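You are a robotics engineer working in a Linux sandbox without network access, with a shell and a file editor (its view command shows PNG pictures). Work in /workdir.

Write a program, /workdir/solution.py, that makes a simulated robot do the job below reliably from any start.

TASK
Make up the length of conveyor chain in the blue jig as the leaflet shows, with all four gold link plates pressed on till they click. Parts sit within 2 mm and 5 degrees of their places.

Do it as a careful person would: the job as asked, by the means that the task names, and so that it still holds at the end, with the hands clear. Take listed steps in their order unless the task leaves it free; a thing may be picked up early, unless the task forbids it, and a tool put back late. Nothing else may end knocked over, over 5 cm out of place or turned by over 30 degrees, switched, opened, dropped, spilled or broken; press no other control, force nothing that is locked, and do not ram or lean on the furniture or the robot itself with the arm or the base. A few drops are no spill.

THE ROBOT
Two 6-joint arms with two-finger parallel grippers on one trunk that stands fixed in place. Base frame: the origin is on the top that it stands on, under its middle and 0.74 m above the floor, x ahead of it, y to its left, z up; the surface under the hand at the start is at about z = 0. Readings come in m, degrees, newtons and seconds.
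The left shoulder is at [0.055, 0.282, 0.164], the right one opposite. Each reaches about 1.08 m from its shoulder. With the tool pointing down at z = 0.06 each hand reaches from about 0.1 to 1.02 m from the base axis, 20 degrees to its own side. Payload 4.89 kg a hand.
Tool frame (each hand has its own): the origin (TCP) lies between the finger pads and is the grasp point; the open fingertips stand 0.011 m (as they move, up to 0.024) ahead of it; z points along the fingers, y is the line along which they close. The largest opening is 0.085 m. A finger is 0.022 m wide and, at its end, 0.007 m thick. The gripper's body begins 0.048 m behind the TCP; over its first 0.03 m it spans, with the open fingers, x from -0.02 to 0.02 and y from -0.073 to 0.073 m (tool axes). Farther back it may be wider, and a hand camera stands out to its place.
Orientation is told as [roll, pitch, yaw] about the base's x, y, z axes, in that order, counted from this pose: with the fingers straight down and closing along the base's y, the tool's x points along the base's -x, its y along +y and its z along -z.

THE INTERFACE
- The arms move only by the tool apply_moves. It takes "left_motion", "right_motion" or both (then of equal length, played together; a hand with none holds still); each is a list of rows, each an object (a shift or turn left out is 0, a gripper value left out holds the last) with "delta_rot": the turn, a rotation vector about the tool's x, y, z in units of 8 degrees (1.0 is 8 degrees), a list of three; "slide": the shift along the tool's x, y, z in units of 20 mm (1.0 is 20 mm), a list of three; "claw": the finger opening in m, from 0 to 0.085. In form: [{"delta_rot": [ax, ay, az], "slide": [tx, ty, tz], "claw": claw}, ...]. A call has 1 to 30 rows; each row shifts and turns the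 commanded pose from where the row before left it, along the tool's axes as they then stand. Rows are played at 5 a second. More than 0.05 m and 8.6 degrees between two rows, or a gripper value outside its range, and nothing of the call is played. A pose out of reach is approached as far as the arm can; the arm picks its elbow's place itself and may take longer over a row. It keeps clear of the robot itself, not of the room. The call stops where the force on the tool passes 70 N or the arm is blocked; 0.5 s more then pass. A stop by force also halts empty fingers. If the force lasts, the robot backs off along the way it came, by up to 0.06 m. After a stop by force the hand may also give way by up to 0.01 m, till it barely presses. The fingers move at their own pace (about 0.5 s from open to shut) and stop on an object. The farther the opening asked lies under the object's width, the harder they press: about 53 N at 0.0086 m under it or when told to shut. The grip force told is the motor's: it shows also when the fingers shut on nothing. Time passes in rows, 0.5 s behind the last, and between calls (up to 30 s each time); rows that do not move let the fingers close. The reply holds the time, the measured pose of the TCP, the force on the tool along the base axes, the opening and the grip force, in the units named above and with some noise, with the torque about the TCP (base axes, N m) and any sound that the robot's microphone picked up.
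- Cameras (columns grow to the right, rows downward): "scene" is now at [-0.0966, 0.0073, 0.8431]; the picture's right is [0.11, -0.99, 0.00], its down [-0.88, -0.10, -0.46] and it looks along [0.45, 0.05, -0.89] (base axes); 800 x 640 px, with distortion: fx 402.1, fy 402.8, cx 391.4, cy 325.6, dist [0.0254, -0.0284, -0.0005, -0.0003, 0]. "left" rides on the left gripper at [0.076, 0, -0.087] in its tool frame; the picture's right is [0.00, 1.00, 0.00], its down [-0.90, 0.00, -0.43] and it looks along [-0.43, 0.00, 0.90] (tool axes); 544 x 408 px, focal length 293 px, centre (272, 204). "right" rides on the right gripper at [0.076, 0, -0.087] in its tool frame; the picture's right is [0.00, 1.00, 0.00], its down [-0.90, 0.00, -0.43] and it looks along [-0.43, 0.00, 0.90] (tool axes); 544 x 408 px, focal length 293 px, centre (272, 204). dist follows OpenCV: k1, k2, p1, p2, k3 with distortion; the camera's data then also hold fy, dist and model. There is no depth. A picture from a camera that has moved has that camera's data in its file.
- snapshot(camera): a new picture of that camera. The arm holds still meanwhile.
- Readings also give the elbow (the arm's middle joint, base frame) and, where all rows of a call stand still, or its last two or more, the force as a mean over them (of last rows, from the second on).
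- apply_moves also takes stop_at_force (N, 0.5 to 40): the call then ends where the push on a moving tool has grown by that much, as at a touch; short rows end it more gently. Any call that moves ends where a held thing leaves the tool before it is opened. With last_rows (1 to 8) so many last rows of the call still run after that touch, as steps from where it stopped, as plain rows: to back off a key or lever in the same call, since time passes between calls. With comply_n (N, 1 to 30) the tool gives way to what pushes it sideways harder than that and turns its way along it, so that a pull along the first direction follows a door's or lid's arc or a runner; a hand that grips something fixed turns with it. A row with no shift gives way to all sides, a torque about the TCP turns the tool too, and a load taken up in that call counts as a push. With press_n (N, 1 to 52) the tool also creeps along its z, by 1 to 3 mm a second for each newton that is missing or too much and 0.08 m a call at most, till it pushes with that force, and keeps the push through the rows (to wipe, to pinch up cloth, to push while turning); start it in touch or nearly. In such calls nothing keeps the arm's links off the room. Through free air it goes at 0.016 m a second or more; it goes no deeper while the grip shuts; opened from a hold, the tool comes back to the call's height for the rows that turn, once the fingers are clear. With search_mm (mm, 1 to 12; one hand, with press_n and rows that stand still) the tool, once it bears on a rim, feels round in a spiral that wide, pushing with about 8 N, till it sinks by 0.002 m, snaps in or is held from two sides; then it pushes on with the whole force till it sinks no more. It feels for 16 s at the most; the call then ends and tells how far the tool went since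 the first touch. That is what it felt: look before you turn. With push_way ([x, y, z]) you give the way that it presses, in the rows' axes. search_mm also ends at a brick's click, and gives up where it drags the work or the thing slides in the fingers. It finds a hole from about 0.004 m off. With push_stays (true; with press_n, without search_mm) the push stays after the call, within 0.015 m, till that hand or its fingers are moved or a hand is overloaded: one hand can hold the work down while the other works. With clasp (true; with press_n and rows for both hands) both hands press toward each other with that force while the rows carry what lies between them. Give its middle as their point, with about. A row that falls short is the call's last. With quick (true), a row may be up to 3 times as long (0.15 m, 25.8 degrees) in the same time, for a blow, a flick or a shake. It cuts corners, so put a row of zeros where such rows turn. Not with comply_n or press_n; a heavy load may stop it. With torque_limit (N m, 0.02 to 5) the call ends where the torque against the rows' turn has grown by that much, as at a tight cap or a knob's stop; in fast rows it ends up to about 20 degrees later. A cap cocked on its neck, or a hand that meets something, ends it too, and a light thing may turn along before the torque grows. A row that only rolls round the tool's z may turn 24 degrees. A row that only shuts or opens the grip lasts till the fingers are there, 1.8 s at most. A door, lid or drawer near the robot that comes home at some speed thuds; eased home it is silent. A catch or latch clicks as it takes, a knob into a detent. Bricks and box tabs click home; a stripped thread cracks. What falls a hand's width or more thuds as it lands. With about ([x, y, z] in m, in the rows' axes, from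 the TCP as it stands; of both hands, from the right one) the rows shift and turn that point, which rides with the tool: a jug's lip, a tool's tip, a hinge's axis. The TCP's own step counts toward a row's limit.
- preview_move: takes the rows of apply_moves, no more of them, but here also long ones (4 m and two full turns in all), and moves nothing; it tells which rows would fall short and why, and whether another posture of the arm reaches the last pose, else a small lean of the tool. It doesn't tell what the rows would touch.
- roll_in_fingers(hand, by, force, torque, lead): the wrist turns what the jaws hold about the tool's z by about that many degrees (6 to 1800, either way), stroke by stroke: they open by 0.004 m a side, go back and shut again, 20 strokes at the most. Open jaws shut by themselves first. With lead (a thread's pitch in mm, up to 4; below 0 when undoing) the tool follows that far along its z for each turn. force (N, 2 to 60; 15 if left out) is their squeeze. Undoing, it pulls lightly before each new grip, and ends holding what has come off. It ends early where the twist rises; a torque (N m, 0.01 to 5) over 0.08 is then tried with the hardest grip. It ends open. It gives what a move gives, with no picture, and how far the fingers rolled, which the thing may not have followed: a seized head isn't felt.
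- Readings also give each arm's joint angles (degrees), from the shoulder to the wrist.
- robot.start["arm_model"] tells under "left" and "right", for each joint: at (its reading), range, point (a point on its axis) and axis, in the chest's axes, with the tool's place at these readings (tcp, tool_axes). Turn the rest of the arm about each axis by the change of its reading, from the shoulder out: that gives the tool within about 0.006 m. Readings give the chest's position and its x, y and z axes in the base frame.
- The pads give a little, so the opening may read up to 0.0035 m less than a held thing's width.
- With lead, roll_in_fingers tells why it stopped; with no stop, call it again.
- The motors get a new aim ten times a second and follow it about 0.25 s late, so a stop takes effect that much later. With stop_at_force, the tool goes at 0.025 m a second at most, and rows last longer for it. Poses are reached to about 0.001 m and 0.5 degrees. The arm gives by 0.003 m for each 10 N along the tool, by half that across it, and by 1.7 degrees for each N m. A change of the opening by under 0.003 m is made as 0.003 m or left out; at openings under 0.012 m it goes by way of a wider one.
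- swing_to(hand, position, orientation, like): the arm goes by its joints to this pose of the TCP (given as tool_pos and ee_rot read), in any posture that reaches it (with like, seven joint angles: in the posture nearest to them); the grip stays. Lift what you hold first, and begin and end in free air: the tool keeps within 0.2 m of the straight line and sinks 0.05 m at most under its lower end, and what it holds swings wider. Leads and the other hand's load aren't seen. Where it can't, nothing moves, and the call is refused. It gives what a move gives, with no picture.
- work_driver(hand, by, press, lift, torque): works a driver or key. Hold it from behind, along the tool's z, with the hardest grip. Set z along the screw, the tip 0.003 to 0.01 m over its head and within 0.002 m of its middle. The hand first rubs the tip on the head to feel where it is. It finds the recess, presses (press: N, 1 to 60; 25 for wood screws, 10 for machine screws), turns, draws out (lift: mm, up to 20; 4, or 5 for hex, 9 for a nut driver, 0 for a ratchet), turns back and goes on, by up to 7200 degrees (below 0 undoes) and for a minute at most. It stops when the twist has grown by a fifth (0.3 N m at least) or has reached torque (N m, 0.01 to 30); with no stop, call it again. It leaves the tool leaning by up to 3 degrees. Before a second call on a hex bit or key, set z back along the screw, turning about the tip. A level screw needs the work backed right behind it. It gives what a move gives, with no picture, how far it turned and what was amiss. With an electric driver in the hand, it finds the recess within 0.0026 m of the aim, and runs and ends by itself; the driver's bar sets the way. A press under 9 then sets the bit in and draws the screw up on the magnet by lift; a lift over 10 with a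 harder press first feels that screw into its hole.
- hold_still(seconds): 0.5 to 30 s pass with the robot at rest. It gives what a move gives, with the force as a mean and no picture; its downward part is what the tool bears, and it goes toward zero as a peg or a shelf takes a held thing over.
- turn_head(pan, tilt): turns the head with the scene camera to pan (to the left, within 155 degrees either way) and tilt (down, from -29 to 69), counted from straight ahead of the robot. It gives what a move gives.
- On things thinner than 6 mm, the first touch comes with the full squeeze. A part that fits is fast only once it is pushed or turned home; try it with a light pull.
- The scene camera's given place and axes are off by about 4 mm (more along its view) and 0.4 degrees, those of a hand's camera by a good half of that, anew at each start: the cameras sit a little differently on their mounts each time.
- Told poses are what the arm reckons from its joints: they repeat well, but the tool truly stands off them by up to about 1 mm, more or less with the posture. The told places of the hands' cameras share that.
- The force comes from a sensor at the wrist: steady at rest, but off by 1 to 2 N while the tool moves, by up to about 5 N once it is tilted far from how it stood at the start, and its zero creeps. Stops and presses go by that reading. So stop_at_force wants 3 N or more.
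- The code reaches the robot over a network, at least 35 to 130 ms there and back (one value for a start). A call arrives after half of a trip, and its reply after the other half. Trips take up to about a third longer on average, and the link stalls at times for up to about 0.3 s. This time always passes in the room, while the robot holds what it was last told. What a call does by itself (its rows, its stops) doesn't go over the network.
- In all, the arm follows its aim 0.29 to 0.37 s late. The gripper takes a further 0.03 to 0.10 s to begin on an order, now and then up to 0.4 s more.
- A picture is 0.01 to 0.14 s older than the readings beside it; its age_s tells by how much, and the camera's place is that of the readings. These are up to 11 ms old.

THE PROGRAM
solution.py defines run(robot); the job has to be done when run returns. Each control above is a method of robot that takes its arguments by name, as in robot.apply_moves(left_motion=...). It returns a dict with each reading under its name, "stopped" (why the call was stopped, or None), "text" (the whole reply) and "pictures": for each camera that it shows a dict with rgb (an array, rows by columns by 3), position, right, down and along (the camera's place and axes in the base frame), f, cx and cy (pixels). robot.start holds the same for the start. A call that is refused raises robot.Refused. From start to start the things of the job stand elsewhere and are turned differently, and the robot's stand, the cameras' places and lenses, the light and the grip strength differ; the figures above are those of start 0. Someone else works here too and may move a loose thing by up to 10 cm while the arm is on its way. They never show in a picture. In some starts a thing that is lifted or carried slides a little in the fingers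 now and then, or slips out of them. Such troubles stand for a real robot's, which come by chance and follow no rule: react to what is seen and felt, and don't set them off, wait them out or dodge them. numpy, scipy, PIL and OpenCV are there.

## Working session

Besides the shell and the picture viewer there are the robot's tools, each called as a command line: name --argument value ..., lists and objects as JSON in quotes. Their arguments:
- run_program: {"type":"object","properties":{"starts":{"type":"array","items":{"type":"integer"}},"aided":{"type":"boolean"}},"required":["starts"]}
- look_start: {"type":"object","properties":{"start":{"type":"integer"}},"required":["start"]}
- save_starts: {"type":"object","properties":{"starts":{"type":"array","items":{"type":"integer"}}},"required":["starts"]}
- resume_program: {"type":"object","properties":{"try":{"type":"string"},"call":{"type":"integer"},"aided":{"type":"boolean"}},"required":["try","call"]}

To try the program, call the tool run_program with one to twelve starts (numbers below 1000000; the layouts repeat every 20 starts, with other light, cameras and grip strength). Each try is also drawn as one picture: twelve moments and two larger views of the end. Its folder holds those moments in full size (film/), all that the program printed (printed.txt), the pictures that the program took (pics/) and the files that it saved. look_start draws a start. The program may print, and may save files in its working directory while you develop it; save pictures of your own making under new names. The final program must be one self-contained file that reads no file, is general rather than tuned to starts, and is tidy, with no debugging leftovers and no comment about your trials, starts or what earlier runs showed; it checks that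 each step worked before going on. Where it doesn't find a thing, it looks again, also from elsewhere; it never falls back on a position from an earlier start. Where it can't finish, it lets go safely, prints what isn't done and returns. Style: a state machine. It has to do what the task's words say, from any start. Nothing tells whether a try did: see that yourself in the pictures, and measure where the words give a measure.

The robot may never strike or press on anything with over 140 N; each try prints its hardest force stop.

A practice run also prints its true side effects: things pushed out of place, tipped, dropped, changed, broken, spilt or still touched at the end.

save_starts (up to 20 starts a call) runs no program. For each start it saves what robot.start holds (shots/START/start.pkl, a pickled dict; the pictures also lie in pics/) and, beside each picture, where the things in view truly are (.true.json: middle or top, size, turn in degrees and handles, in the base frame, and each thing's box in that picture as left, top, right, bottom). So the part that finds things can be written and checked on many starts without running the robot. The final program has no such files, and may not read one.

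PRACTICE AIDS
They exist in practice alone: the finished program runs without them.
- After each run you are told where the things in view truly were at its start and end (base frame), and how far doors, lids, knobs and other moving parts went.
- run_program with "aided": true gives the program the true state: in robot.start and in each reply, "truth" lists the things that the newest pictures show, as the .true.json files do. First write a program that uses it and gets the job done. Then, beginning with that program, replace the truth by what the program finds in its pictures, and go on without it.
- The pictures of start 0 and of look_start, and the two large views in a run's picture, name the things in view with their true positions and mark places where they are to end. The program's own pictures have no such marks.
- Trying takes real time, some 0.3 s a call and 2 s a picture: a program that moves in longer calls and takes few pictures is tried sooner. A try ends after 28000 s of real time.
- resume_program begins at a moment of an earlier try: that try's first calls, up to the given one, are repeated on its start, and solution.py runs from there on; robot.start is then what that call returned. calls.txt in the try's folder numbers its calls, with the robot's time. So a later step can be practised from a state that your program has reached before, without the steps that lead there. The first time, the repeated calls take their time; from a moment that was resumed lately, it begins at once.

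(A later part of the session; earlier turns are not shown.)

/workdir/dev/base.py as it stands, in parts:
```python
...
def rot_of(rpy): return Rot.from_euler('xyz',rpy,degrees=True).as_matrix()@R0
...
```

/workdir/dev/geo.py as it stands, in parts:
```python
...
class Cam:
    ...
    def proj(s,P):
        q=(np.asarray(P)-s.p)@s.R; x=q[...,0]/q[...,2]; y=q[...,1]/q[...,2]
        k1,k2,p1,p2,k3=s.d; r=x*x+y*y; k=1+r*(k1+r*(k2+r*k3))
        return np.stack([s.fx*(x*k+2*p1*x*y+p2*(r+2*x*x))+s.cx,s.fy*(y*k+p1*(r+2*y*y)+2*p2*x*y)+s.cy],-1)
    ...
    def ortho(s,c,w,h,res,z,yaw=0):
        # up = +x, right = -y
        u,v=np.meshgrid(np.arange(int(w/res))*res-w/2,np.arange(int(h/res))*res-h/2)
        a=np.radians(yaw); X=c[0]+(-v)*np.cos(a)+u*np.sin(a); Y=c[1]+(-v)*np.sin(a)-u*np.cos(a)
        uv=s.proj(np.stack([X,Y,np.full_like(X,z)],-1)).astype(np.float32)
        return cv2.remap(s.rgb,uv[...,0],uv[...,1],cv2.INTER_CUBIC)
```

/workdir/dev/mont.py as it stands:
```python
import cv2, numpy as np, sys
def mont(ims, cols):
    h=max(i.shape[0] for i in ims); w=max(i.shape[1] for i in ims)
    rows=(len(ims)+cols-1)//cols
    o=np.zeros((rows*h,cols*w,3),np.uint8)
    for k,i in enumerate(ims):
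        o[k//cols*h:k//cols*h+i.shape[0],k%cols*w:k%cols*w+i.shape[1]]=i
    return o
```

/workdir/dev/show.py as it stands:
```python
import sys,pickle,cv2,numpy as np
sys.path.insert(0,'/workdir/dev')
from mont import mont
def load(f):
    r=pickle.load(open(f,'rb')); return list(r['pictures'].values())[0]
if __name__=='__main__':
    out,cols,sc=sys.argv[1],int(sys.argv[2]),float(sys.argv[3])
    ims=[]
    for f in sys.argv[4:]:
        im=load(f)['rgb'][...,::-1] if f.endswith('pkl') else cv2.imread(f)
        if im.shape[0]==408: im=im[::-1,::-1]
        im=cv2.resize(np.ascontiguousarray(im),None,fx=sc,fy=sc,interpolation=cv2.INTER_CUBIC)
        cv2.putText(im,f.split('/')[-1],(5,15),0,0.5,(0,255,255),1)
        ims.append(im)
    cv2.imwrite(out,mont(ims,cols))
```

```bash
cd /workdir; R=runs/003_start20; head -58 $R/printed.txt | cut -c1-260; python3 dev/show.py dev/a.png 4 0.9 $R/jig{0,1,2,5,6,7,8,9,10,11,12,13,14,15,16}.pkl; python3 dev/show.py dev/b.png 4 0.9 $R/fin{85,50,30,0}.pkl $R/car{0,1,3,4,5,6}.pkl $R/pl{0,1,2,4}.pkl $R/rol{0,3,4,5,6}.pkl
```

```text
t 2.1 left want [0.45 0.5  0.3 ] at [0.4496, 0.4996, 0.3004] [0.0, -0.1, 0.0] F [-0.4, 0.9, -0.6] w 0.0852 0.0 stop None [] [-31.3, -15.9, 0.0, 110.4, 94.5, 89.9, -31.2]
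t 4.5 right want [ 0.45 -0.35  0.1 ] at [0.4503, -0.3508, 0.0997] [0.1, 0.0, 0.0] F [0.0, -0.3, 0.3] w 0.0852 0.0 stop None [] [-9.8, -4.4, 0.0, 133.2, 128.9, 89.9, -9.8]
zero moves
  raw 5.5 [0.4504, -0.3505, 0.0995] [0.0, 0.0, 0.0] [-0.1, -0.4, 0.3] 0.0852 0.1 None
  raw 6.5 [0.4504, -0.3505, 0.0995] [0.0, 0.0, 0.0] [0.4, -0.1, 0.8] 0.0852 0.0 None
  raw 7.5 [0.4504, -0.3505, 0.0995] [0.0, 0.0, 0.0] [-0.1, -0.5, 0.7] 0.0852 0.1 None
1mm steps
  raw 8.4 [0.4493, -0.3507, 0.0993] [0.0, 0.0, 0.0] [-0.2, 0.5, 0.2] 0.0852 0.1 None
  raw 9.4 [0.4483, -0.3509, 0.0996] [0.0, 0.0, 0.0] [0.6, -0.1, 0.8] 0.0852 0.1 None
  raw 10.4 [0.4472, -0.351, 0.0995] [0.0, 0.0, 0.0] [0.7, -0.2, 0.8] 0.0852 0.1 None
  raw 11.4 [0.4463, -0.3504, 0.0995] [0.0, 0.0, 0.0] [0.6, -0.6, 0.5] 0.0852 0.1 None
0.3mm steps
  raw 12.4 [0.4464, -0.3505, 0.0994] [0.0, 0.0, 0.0] [0.5, -0.7, 0.5] 0.0852 0.1 None
  raw 13.3 [0.4464, -0.3505, 0.0995] [0.0, 0.0, 0.0] [0.6, -0.5, 0.7] 0.0852 0.0 None
  raw 14.3 [0.4463, -0.3497, 0.0995] [0.0, 0.0, 0.0] [0.8, -0.5, 0.3] 0.0852 0.0 None
  raw 15.3 [0.4463, -0.3497, 0.0995] [0.0, 0.0, 0.0] [0.9, -0.2, 0.3] 0.0852 0.0 None
20mm fro
  raw 16.3 [0.4464, -0.3493, 0.0797] [0.0, 0.0, 0.0] [0.3, -1.0, 0.6] 0.0852 0.0 None
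  raw 17.2 [0.4462, -0.3493, 0.0993] [0.0, 0.0, 0.0] [0.3, -0.4, 0.7] 0.0852 0.2 None
  raw 18.2 [0.4464, -0.3495, 0.0798] [0.0, 0.0, 0.0] [-0.3, 0.4, 0.8] 0.0852 0.0 None
  raw 19.2 [0.4461, -0.3494, 0.0995] [0.0, 0.0, 0.0] [0.3, 0.1, -0.4] 0.0852 0.1 None
  raw 20.2 [0.4462, -0.3494, 0.0795] [0.0, 0.0, 0.0] [0.1, 0.1, 0.6] 0.0852 0.1 None
  raw 21.2 [0.4459, -0.3494, 0.0993] [0.0, 0.0, 0.0] [-0.6, -0.7, -0.5] 0.0852 0.1 None
20mm fro slow
  raw 23.2 [0.4461, -0.3491, 0.0799] [0.0, 0.0, 0.0] [-0.2, -0.3, 0.4] 0.0852 0.1 None
  raw 25.2 [0.4463, -0.3494, 0.0993] [0.0, 0.0, 0.0] [0.1, -0.8, 1.1] 0.0852 0.1 None
  raw 27.1 [0.4461, -0.3493, 0.0792] [0.0, 0.0, 0.0] [0.0, -1.0, 0.8] 0.0852 0.1 None
  raw 29.1 [0.4467, -0.3492, 0.0992] [0.0, 0.0, 0.0] [0.0, -0.2, 0.7] 0.0852 0.0 None
t 30.7 right want None at [0.4467, -0.3492, 0.0991] [0.0, 0.0, 0.0] F [0.2, -0.1, 0.4] w 0.0852 0.1 stop None [] [-9.5, -4.8, 0.0, 133.7, 128.9, 90.0, -9.6]
t 32.1 right want [ 0.52 -0.36  0.04] at [0.5197, -0.3595, 0.04] [0.0, 0.2, 0.0] F [-0.7, -0.8, 0.7] w 0.0852 0.0 stop None [] [-9.3, 12.1, 0.0, 127.2, 139.2, 90.0, -9.3]
  raw 33.3 [0.5195, -0.3595, 0.0401] [0.0, 0.0, 0.0] [-0.8, -0.8, 0.6] 0.0852 0.1 None
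  raw 37.5 [0.5198, -0.3598, 0.0109] [0.0, 0.0, 0.0] [-0.1, 0.1, 1.8] 0.0852 0.4 stopped in row 18 (right hand): the force on the tool changed by as much as was asked; the commanded pose now lies on the row's line, as far along as the tool got
['time: 37.5', 'left_tool_pos: [0.4498, 0.4997, 0.3005]', 'left_ee_rot: [0.0, 0.0, 0.0]'] ['head pan, tilt: [6.3, 63.1]', "stopped in row 18 (right hand): the force on the tool changed by as much as was asked; the commanded pose now lies on the row's line, as 
  raw 38.7 [0.5198, -0.3598, 0.011] [0.0, 0.0, 0.0] [0.4, -0.3, 1.5] 0.0852 0.0 None
t 40.4 right want [ 0.52 -0.36  0.04] at [0.5197, -0.3598, 0.0395] [0.0, 0.0, 0.0] F [0.7, -1.0, 0.1] w 0.0503 0.1 stop None [] [-9.3, 12.1, 0.0, 127.4, 139.4, 90.0, -9.4]
  raw 41.5 [0.5197, -0.3598, 0.0395] [0.0, 0.0, 0.0] [0.6, -0.7, -0.2] 0.0503 0.0 None
  raw 44.6 [0.5201, -0.3604, 0.0208] [0.0, 0.0, 0.0] [-0.8, 0.1, 1.2] 0.0503 0.2 stopped in row 12 (right hand): the force on the tool changed by as much as was asked; the commanded pose now lies on the row's line, as far along as the tool got
['time: 44.6', 'left_tool_pos: [0.4498, 0.4997, 0.3004]', 'left_ee_rot: [0.0, 0.0, 0.0]'] ['head pan, tilt: [6.3, 63.1]', "stopped in row 12 (right hand): the force on the tool changed by as much as was asked; the commanded pose now lies on the row's line, as 
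  raw 45.8 [0.5201, -0.3604, 0.0208] [0.0, 0.0, 0.0] [-0.5, 0.2, 0.9] 0.0503 0.2 None
t 47.5 right want [ 0.52 -0.36  0.04] at [0.5192, -0.3597, 0.0397] [0.0, 0.1, 0.0] F [0.4, -0.1, 0.5] w 0.0304 0.0 stop None [] [-9.3, 12.0, 0.0, 127.4, 139.4, 90.0, -9.4]
  raw 48.7 [0.5192, -0.3597, 0.0397] [0.0, 0.1, 0.0] [0.2, -0.1, 0.5] 0.0304 0.0 None
  raw 51.5 [0.5198, -0.3599, 0.0236] [0.0, 0.1, 0.0] [0.3, 0.4, 0.8] 0.0304 0.0 stopped in row 10 (right hand): the force on the tool changed by as much as was asked; the commanded pose now lies on the row's line, as far along as the tool got
['time: 51.5', 'left_tool_pos: [0.4498, 0.4997, 0.3005]', 'left_ee_rot: [0.0, 0.0, 0.0]'] ['head pan, tilt: [6.3, 63.1]', "stopped in row 10 (right hand): the force on the tool changed by as much as was asked; the commanded pose now lies on the row's line, as 
  raw 52.7 [0.5198, -0.3599, 0.0236] [0.0, 0.1, 0.0] [0.7, 0.0, 0.7] 0.0304 0.0 None
t 54.3 right want [ 0.52 -0.36  0.04] at [0.5195, -0.36, 0.0396] [0.0, 0.1, 0.0] F [0.2, -0.6, 1.3] w 0.0 49.7 stop None [] [-9.3, 12.1, 0.0, 127.4, 139.4, 90.0, -9.4]
  raw 55.5 [0.5195, -0.36, 0.0396] [0.0, 0.1, 0.0] [0.6, -0.5, 0.9] 0.0 49.5 None
  raw 58.3 [0.5198, -0.36, 0.024] [0.0, 0.1, 0.0] [0.3, -0.6, 1.7] 0.0 50.2 stopped in row 10 (right hand): the force on the tool changed by as much as was asked; the commanded pose now lies on the row's line, as far along as the tool got
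['time: 58.3', 'left_tool_pos: [0.4498, 0.4997, 0.3004]', 'left_ee_rot: [0.0, 0.0, 0.0]'] ['head pan, tilt: [6.3, 63.1]', "stopped in row 10 (right hand): the force on the tool changed by as much as was asked; the commanded pose now lies on the row's line, as 
  raw 59.5 [0.5198, -0.36, 0.024] [0.0, 0.1, 0.0] [0.0, -0.7, 1.0] 0.0 49.3 None
t 60.9 right want [ 0.45 -0.3   0.12] at [0.4493, -0.2999, 0.1187] [-0.1, -0.4, 0.0] F [0.5, -0.5, 0.7] w 0.0852 0.1 stop None [] [-2.0, -4.8, 0.0, 130.3, 125.8, 90.1, -2.0]
t 63.5 right want [0.31 0.04 0.08] at [0.3093, 0.0401, 0.0817] [0.1, 0.2, 0.0] F [-0.2, -0.3, 0.3] w 0.0852 0.1 stop None [] [46.6, 14.4, 0.0, 115.6, 129.9, 89.8, 46.6]
t 66.8 right want [0.31 0.04 0.08] at [0.3112, 0.0402, 0.0806] [0.1, 0.2, 89.8] F [0.3, -0.2, 0.7] w 0.0852 0.0 stop None [] [46.6, 14.7, 0.0, 115.3, 129.7, 90.1, -43.2]
t 69.9 right want [0.31 0.04 0.08] at [0.3097, 0.0394, 0.0799] [-0.1, 0.0, 170.2] F [-0.3, 0.1, 0.5] w 0.0852 0.1 stop None [] [46.6, 14.5, 0.0, 115.9, 130.5, 89.9, -123.6]
t 73.0 right want [0.31 0.04 0.08] at [0.3101, 0.0404, 0.0798] [-0.3, 0.0, 90.1] F [0.9, -0.5, 0.9] w 0.0852 0.0 stop None [] [46.7, 14.6, 0.0, 115.8, 130.6, 90.2, -43.3]
t 76.3 right want [0.31 0.04 0.08] at [0.3102, 0.0405, 0.0796] [-0.1, 0.1, -0.1] F [-0.3, -0.2, 1.5] w 0.0852 0.0 stop None [] [46.6, 14.7, 0.0, 115.5, 130.1, 90.0, 46.8]
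t 79.6 right want [0.31 0.04 0.08] at [0.3103, 0.0406, 0.0793] [-0.1, 0.1, -89.9] F [-0.5, 0.2, 0.8] w 0.0852 0.0 stop None [] [46.6, 14.7, 0.0, 115.6, 130.3, 89.8, 136.4]
t 81.1 right want [ 0.32 -0.06  0.07] at [0.3192, -0.0595, 0.0702] [-0.2, 0.3, -89.8] F [-0.1, 0.3, 0.6] w 0.0852 0.1 stop None [] [36.5, 5.8, 0.0, 128.7, 134.5, 89.7, 126.3]
t 84.4 right want [ 0.32 -0.06  0.07] at [0.3211, -0.0607, 0.0701] [-0.2, 0.1, -0.1] F [-0.5, -0.5, 0.9] w 0.0852 0.1 stop None [] [36.5, 6.0, 0.0, 128.4, 134.2, 90.1, 36.6]
```

View /workdir/dev/a.png

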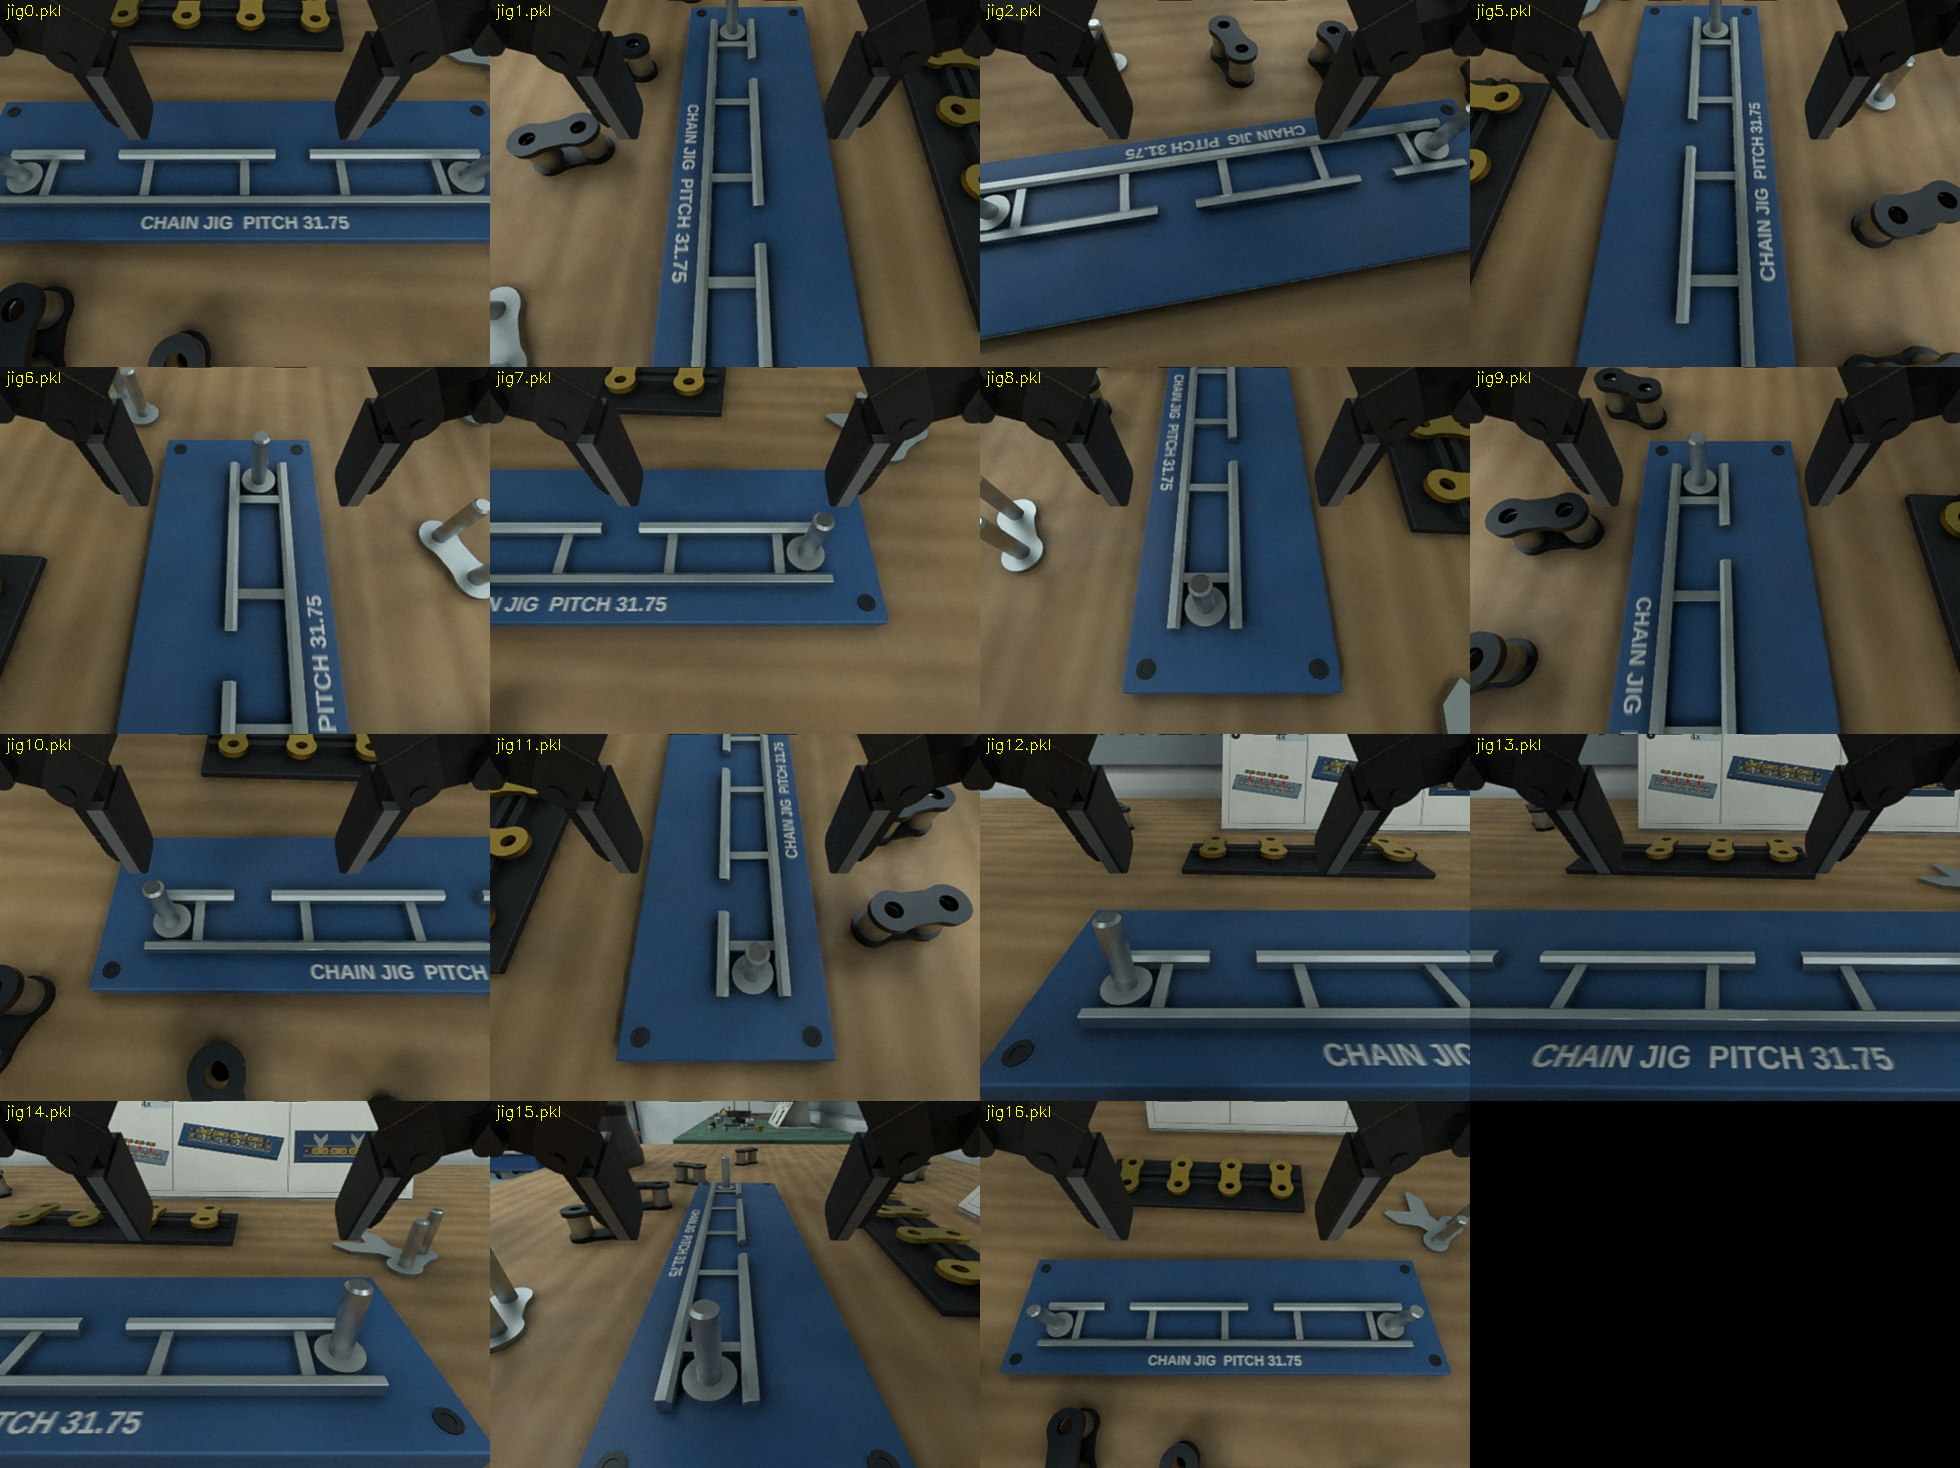

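View /workdir/dev/b.png

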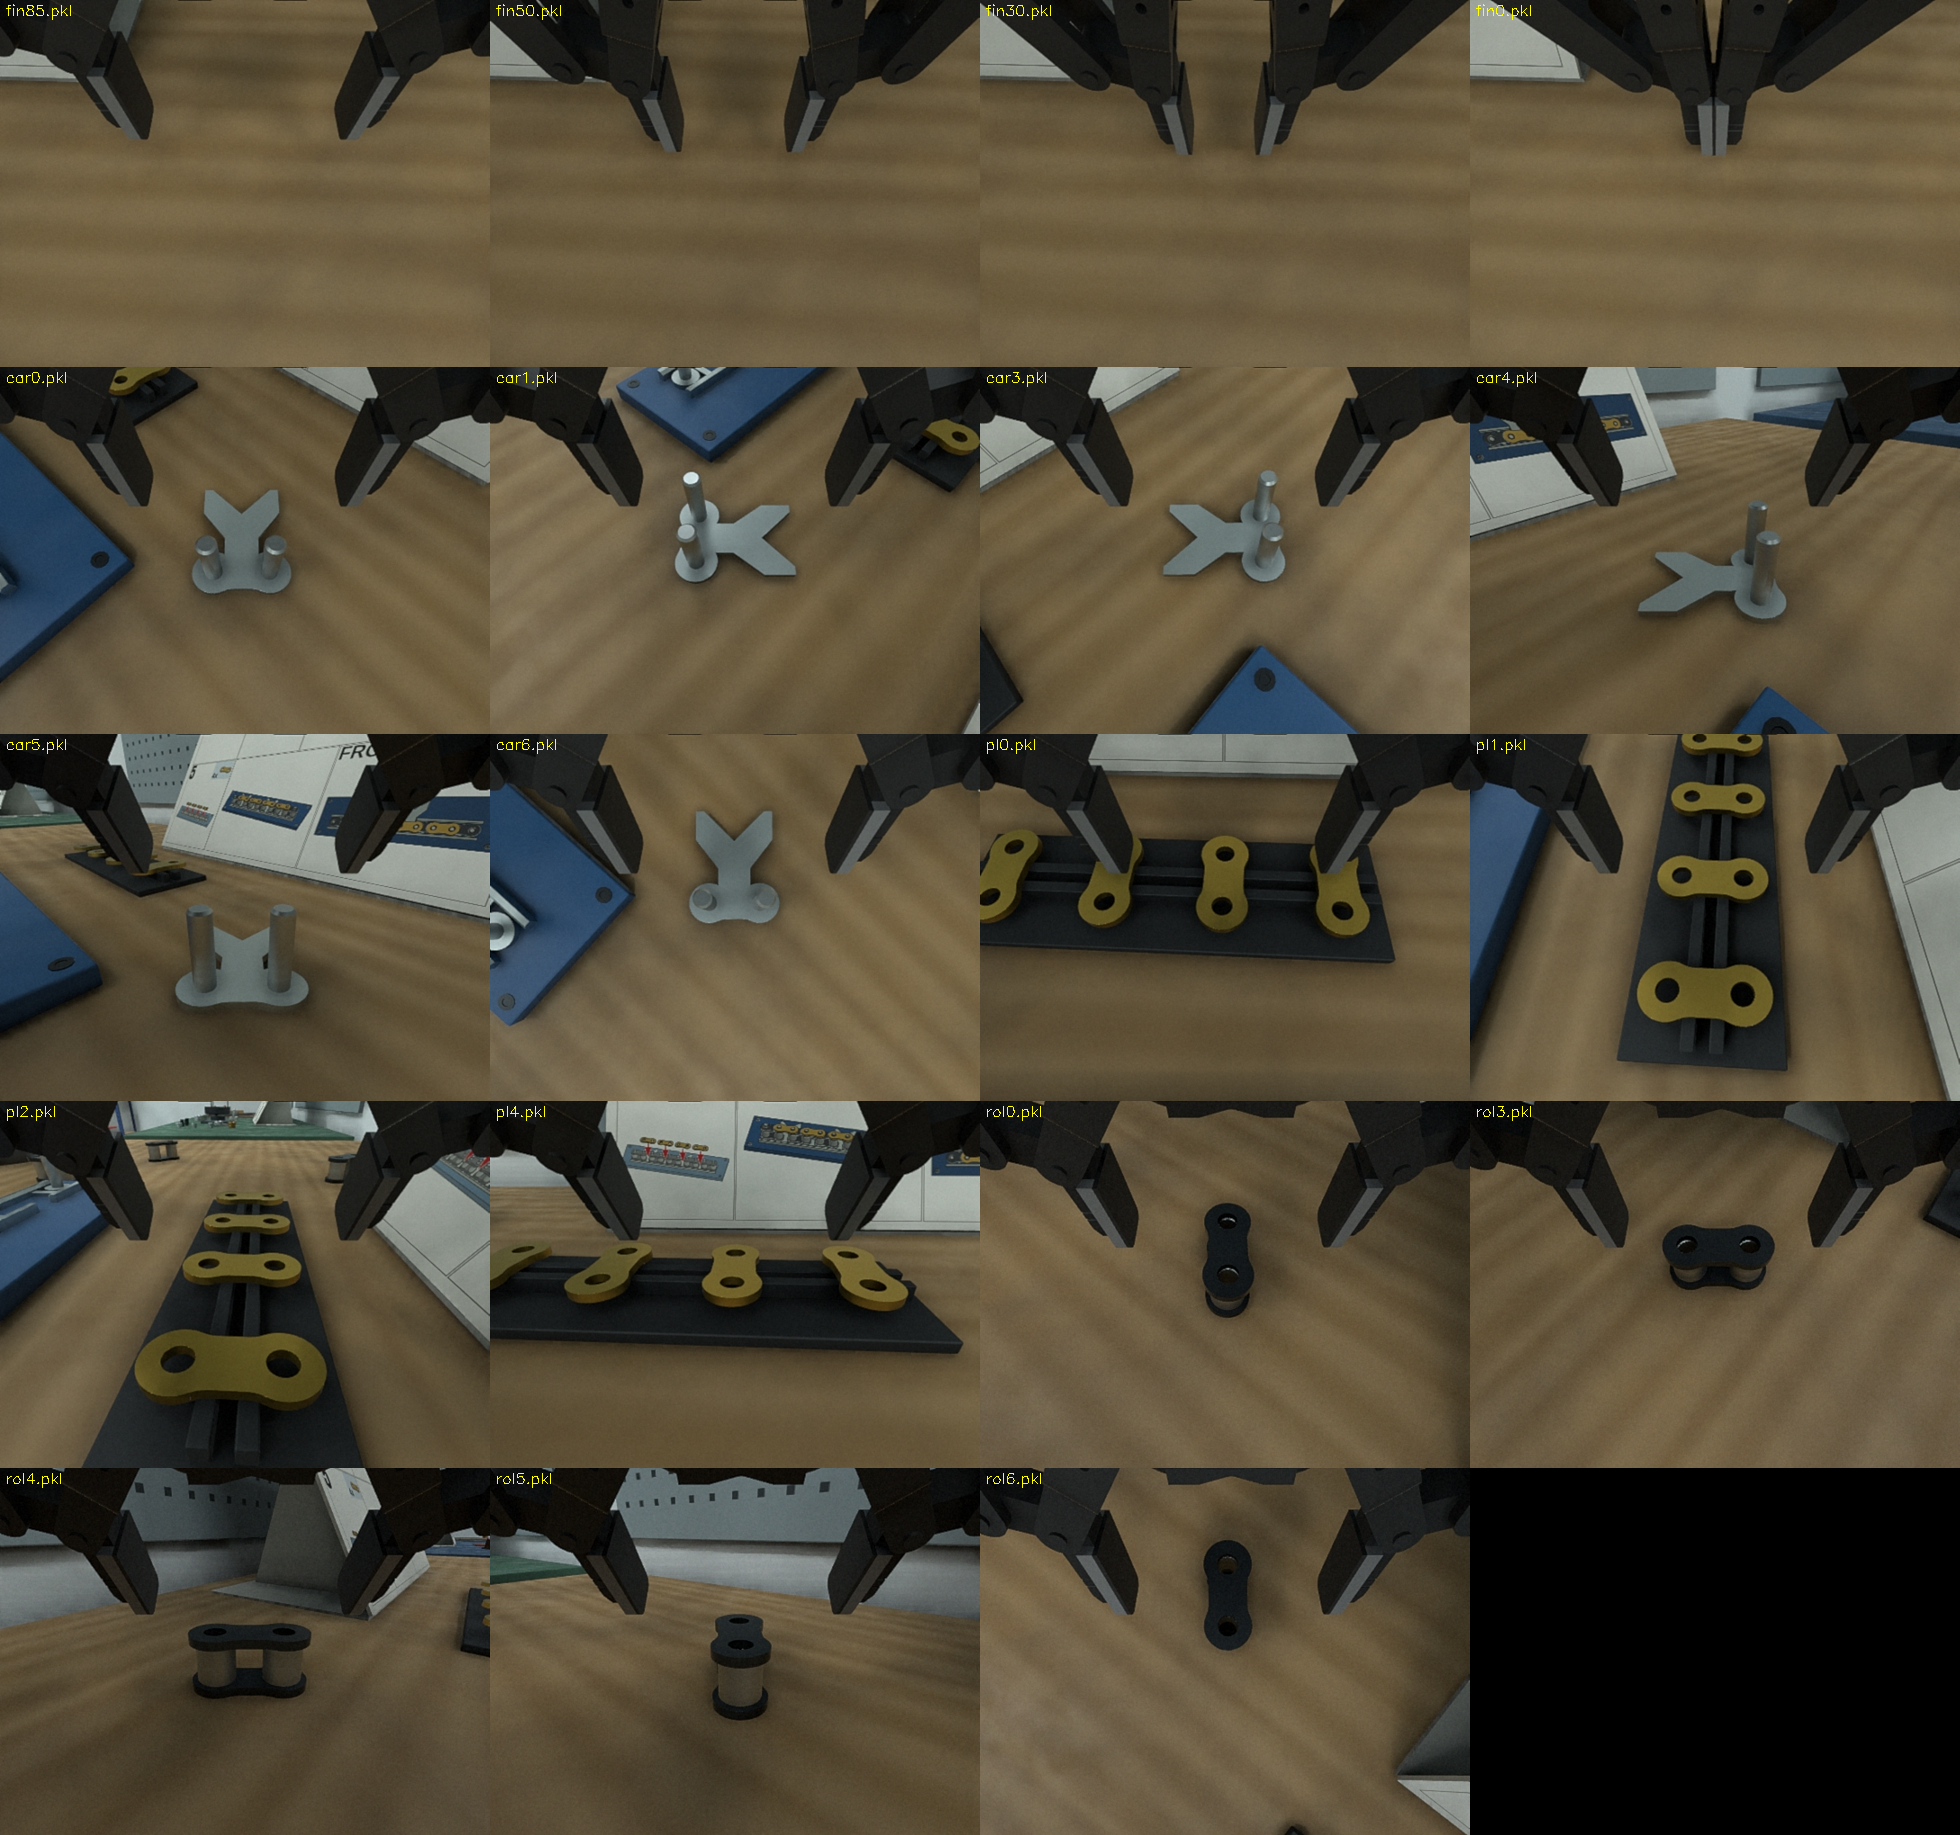

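```bash
cd /workdir; python3 - <<'E'
import sys; sys.path.insert(0,'/workdir/dev')
from geo import *; from mont import mont; from base import rot_of
np.set_printoptions(precision=2,suppress=True)
for s in range(0,20,3):
    d=pickle.load(open(f'/workdir/shots/{s}/start.pkl','rb'))
    for h in ('left','right'):
        c=Cam(d['pictures'][h]); R=rot_of(d[h+'_ee_rot']); p=np.array(d[h+'_tool_pos'])
        Rn=np.array([[0,1,0],[-.9027,0,-.4303],[-.4303,0,.9027]]).T
        print(s,h,R.T@(c.p-p)*1000,np.degrees(Rot.from_matrix(Rn.T@R.T@c.R).as_rotvec()))
from show import load
ims=[]
for n in (7,8,10,11):
    c=Cam(load(f'runs/003_start20/jig{n}.pkl'))
    cy=-0.085 if n<9 else 0.165
    im=c.ortho((0.32,cy),0.15,0.13,0.00016,0.014)[...,::-1].copy()
    for k in range(-7,8):
        u=int((0.075-k*0.01)/0.00016); cv2.line(im,(u,0),(u,15),(0,255,255)); cv2.putText(im,'%d'%round((cy+k*0.01)*1000),(u-12,28),0,.4,(0,255,255))
        v=int((0.065-k*0.01)/0.00016); cv2.line(im,(0,v),(15,v),(0,255,255)); cv2.putText(im,'%d'%round((.32+k*0.01)*1000),(18,v+4),0,.4,(0,255,255))
    ims.append(cv2.convertScaleAbs(im,alpha=1.5))
cv2.imwrite('dev/a.png',mont(ims,2))
E
```

```text
0 left [ 75.85  -0.5  -88.27] [-0.04 -0.02  0.01]
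0 right [ 77.1  -0.6 -86.8] [ 0.   -0.04 -0.03]
3 left [ 75.7   0.3 -88. ] [-0.04 -0.13 -0.  ]
3 right [ 74.7   0.6 -86.7] [ 0.05 -0.09  0.02]
6 left [ 76.2   0.8 -87.6] [0.01 0.11 0.05]
6 right [ 76.    1.4 -86.6] [0.03 0.12 0.08]
9 left [ 76.2  -0.6 -88.2] [ 0.02 -0.07 -0.05]
9 right [ 76.8  -0.1 -86.7] [-0.03 -0.02 -0.04]
12 left [ 75.2   0.1 -88. ] [-0.04 -0.1   0.05]
12 right [ 74.8   0.5 -86.7] [-0.1  -0.06  0.09]
15 left [ 76.3   0.7 -88. ] [-0.06 -0.08 -0.02]
15 right [ 76.2    0.77 -86.7 ] [-0.01 -0.05 -0.03]
18 left [ 75.35   0.06 -87.93] [-0.07  0.01 -0.08]
18 right [ 74.7  -1.  -86.6] [-0.07  0.03 -0.1 ]
```

View /workdir/dev/a.png

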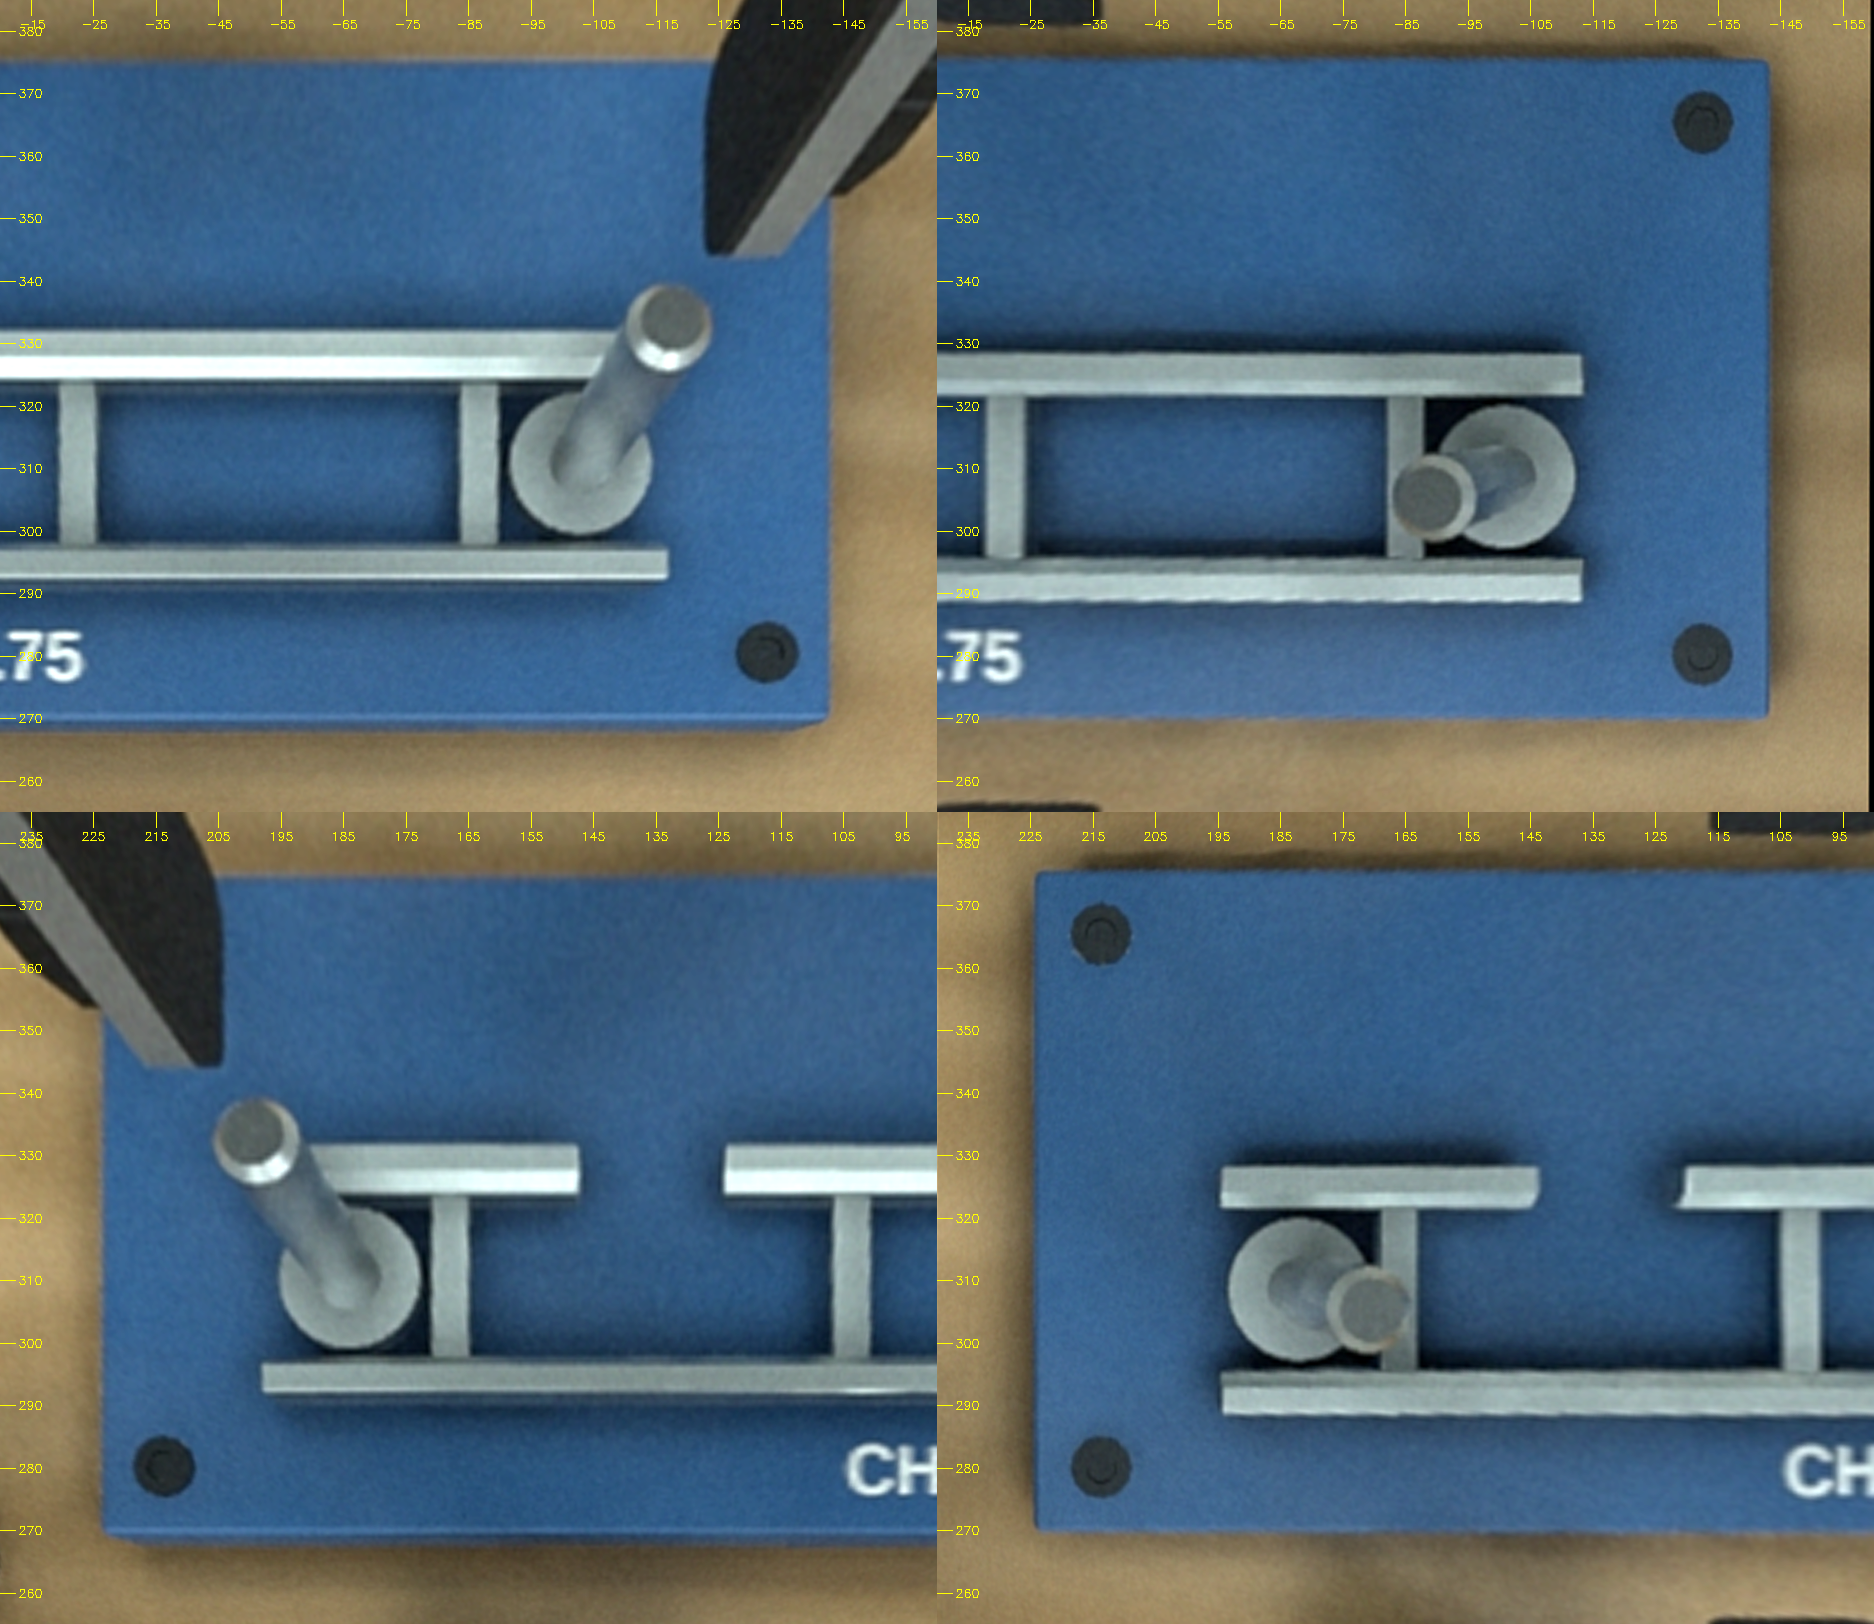

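```bash
cd /workdir; python3 - <<'E'
import sys; sys.path.insert(0,'/workdir/dev')
from geo import *; from mont import mont; from base import rot_of
ims=[]
for h in ('left','right'):
  for s in range(0,10):
    d=pickle.load(open(f'/workdir/shots/{s}/start.pkl','rb'))
    im=d['pictures'][h]['rgb'][...,::-1]
    c=Cam(d['pictures'][h]); R=rot_of(d[h+'_ee_rot']); p=np.array(d[h+'_tool_pos'])
    o=[]
    for sg,x0 in ((-1,120),(1,364)):
        cr=cv2.resize(im[235:275,x0:x0+60],None,fx=3,fy=3,interpolation=cv2.INTER_CUBIC)
        cr=cv2.convertScaleAbs(cr,alpha=1.4)
        for P in ([0.011,sg*0.0425,0.011],[-0.011,sg*0.0425,0.011]):
            uv=(c.proj(p+R@np.array(P))-[x0,235])*3+1
            cv2.circle(cr,tuple(np.round(uv).astype(int)),2,(0,0,255),-1)
        o.append(cr)
    ims.append(np.hstack(o))
cv2.imwrite('dev/a.png',mont(ims,5))
E
```

```text
(no output)
```

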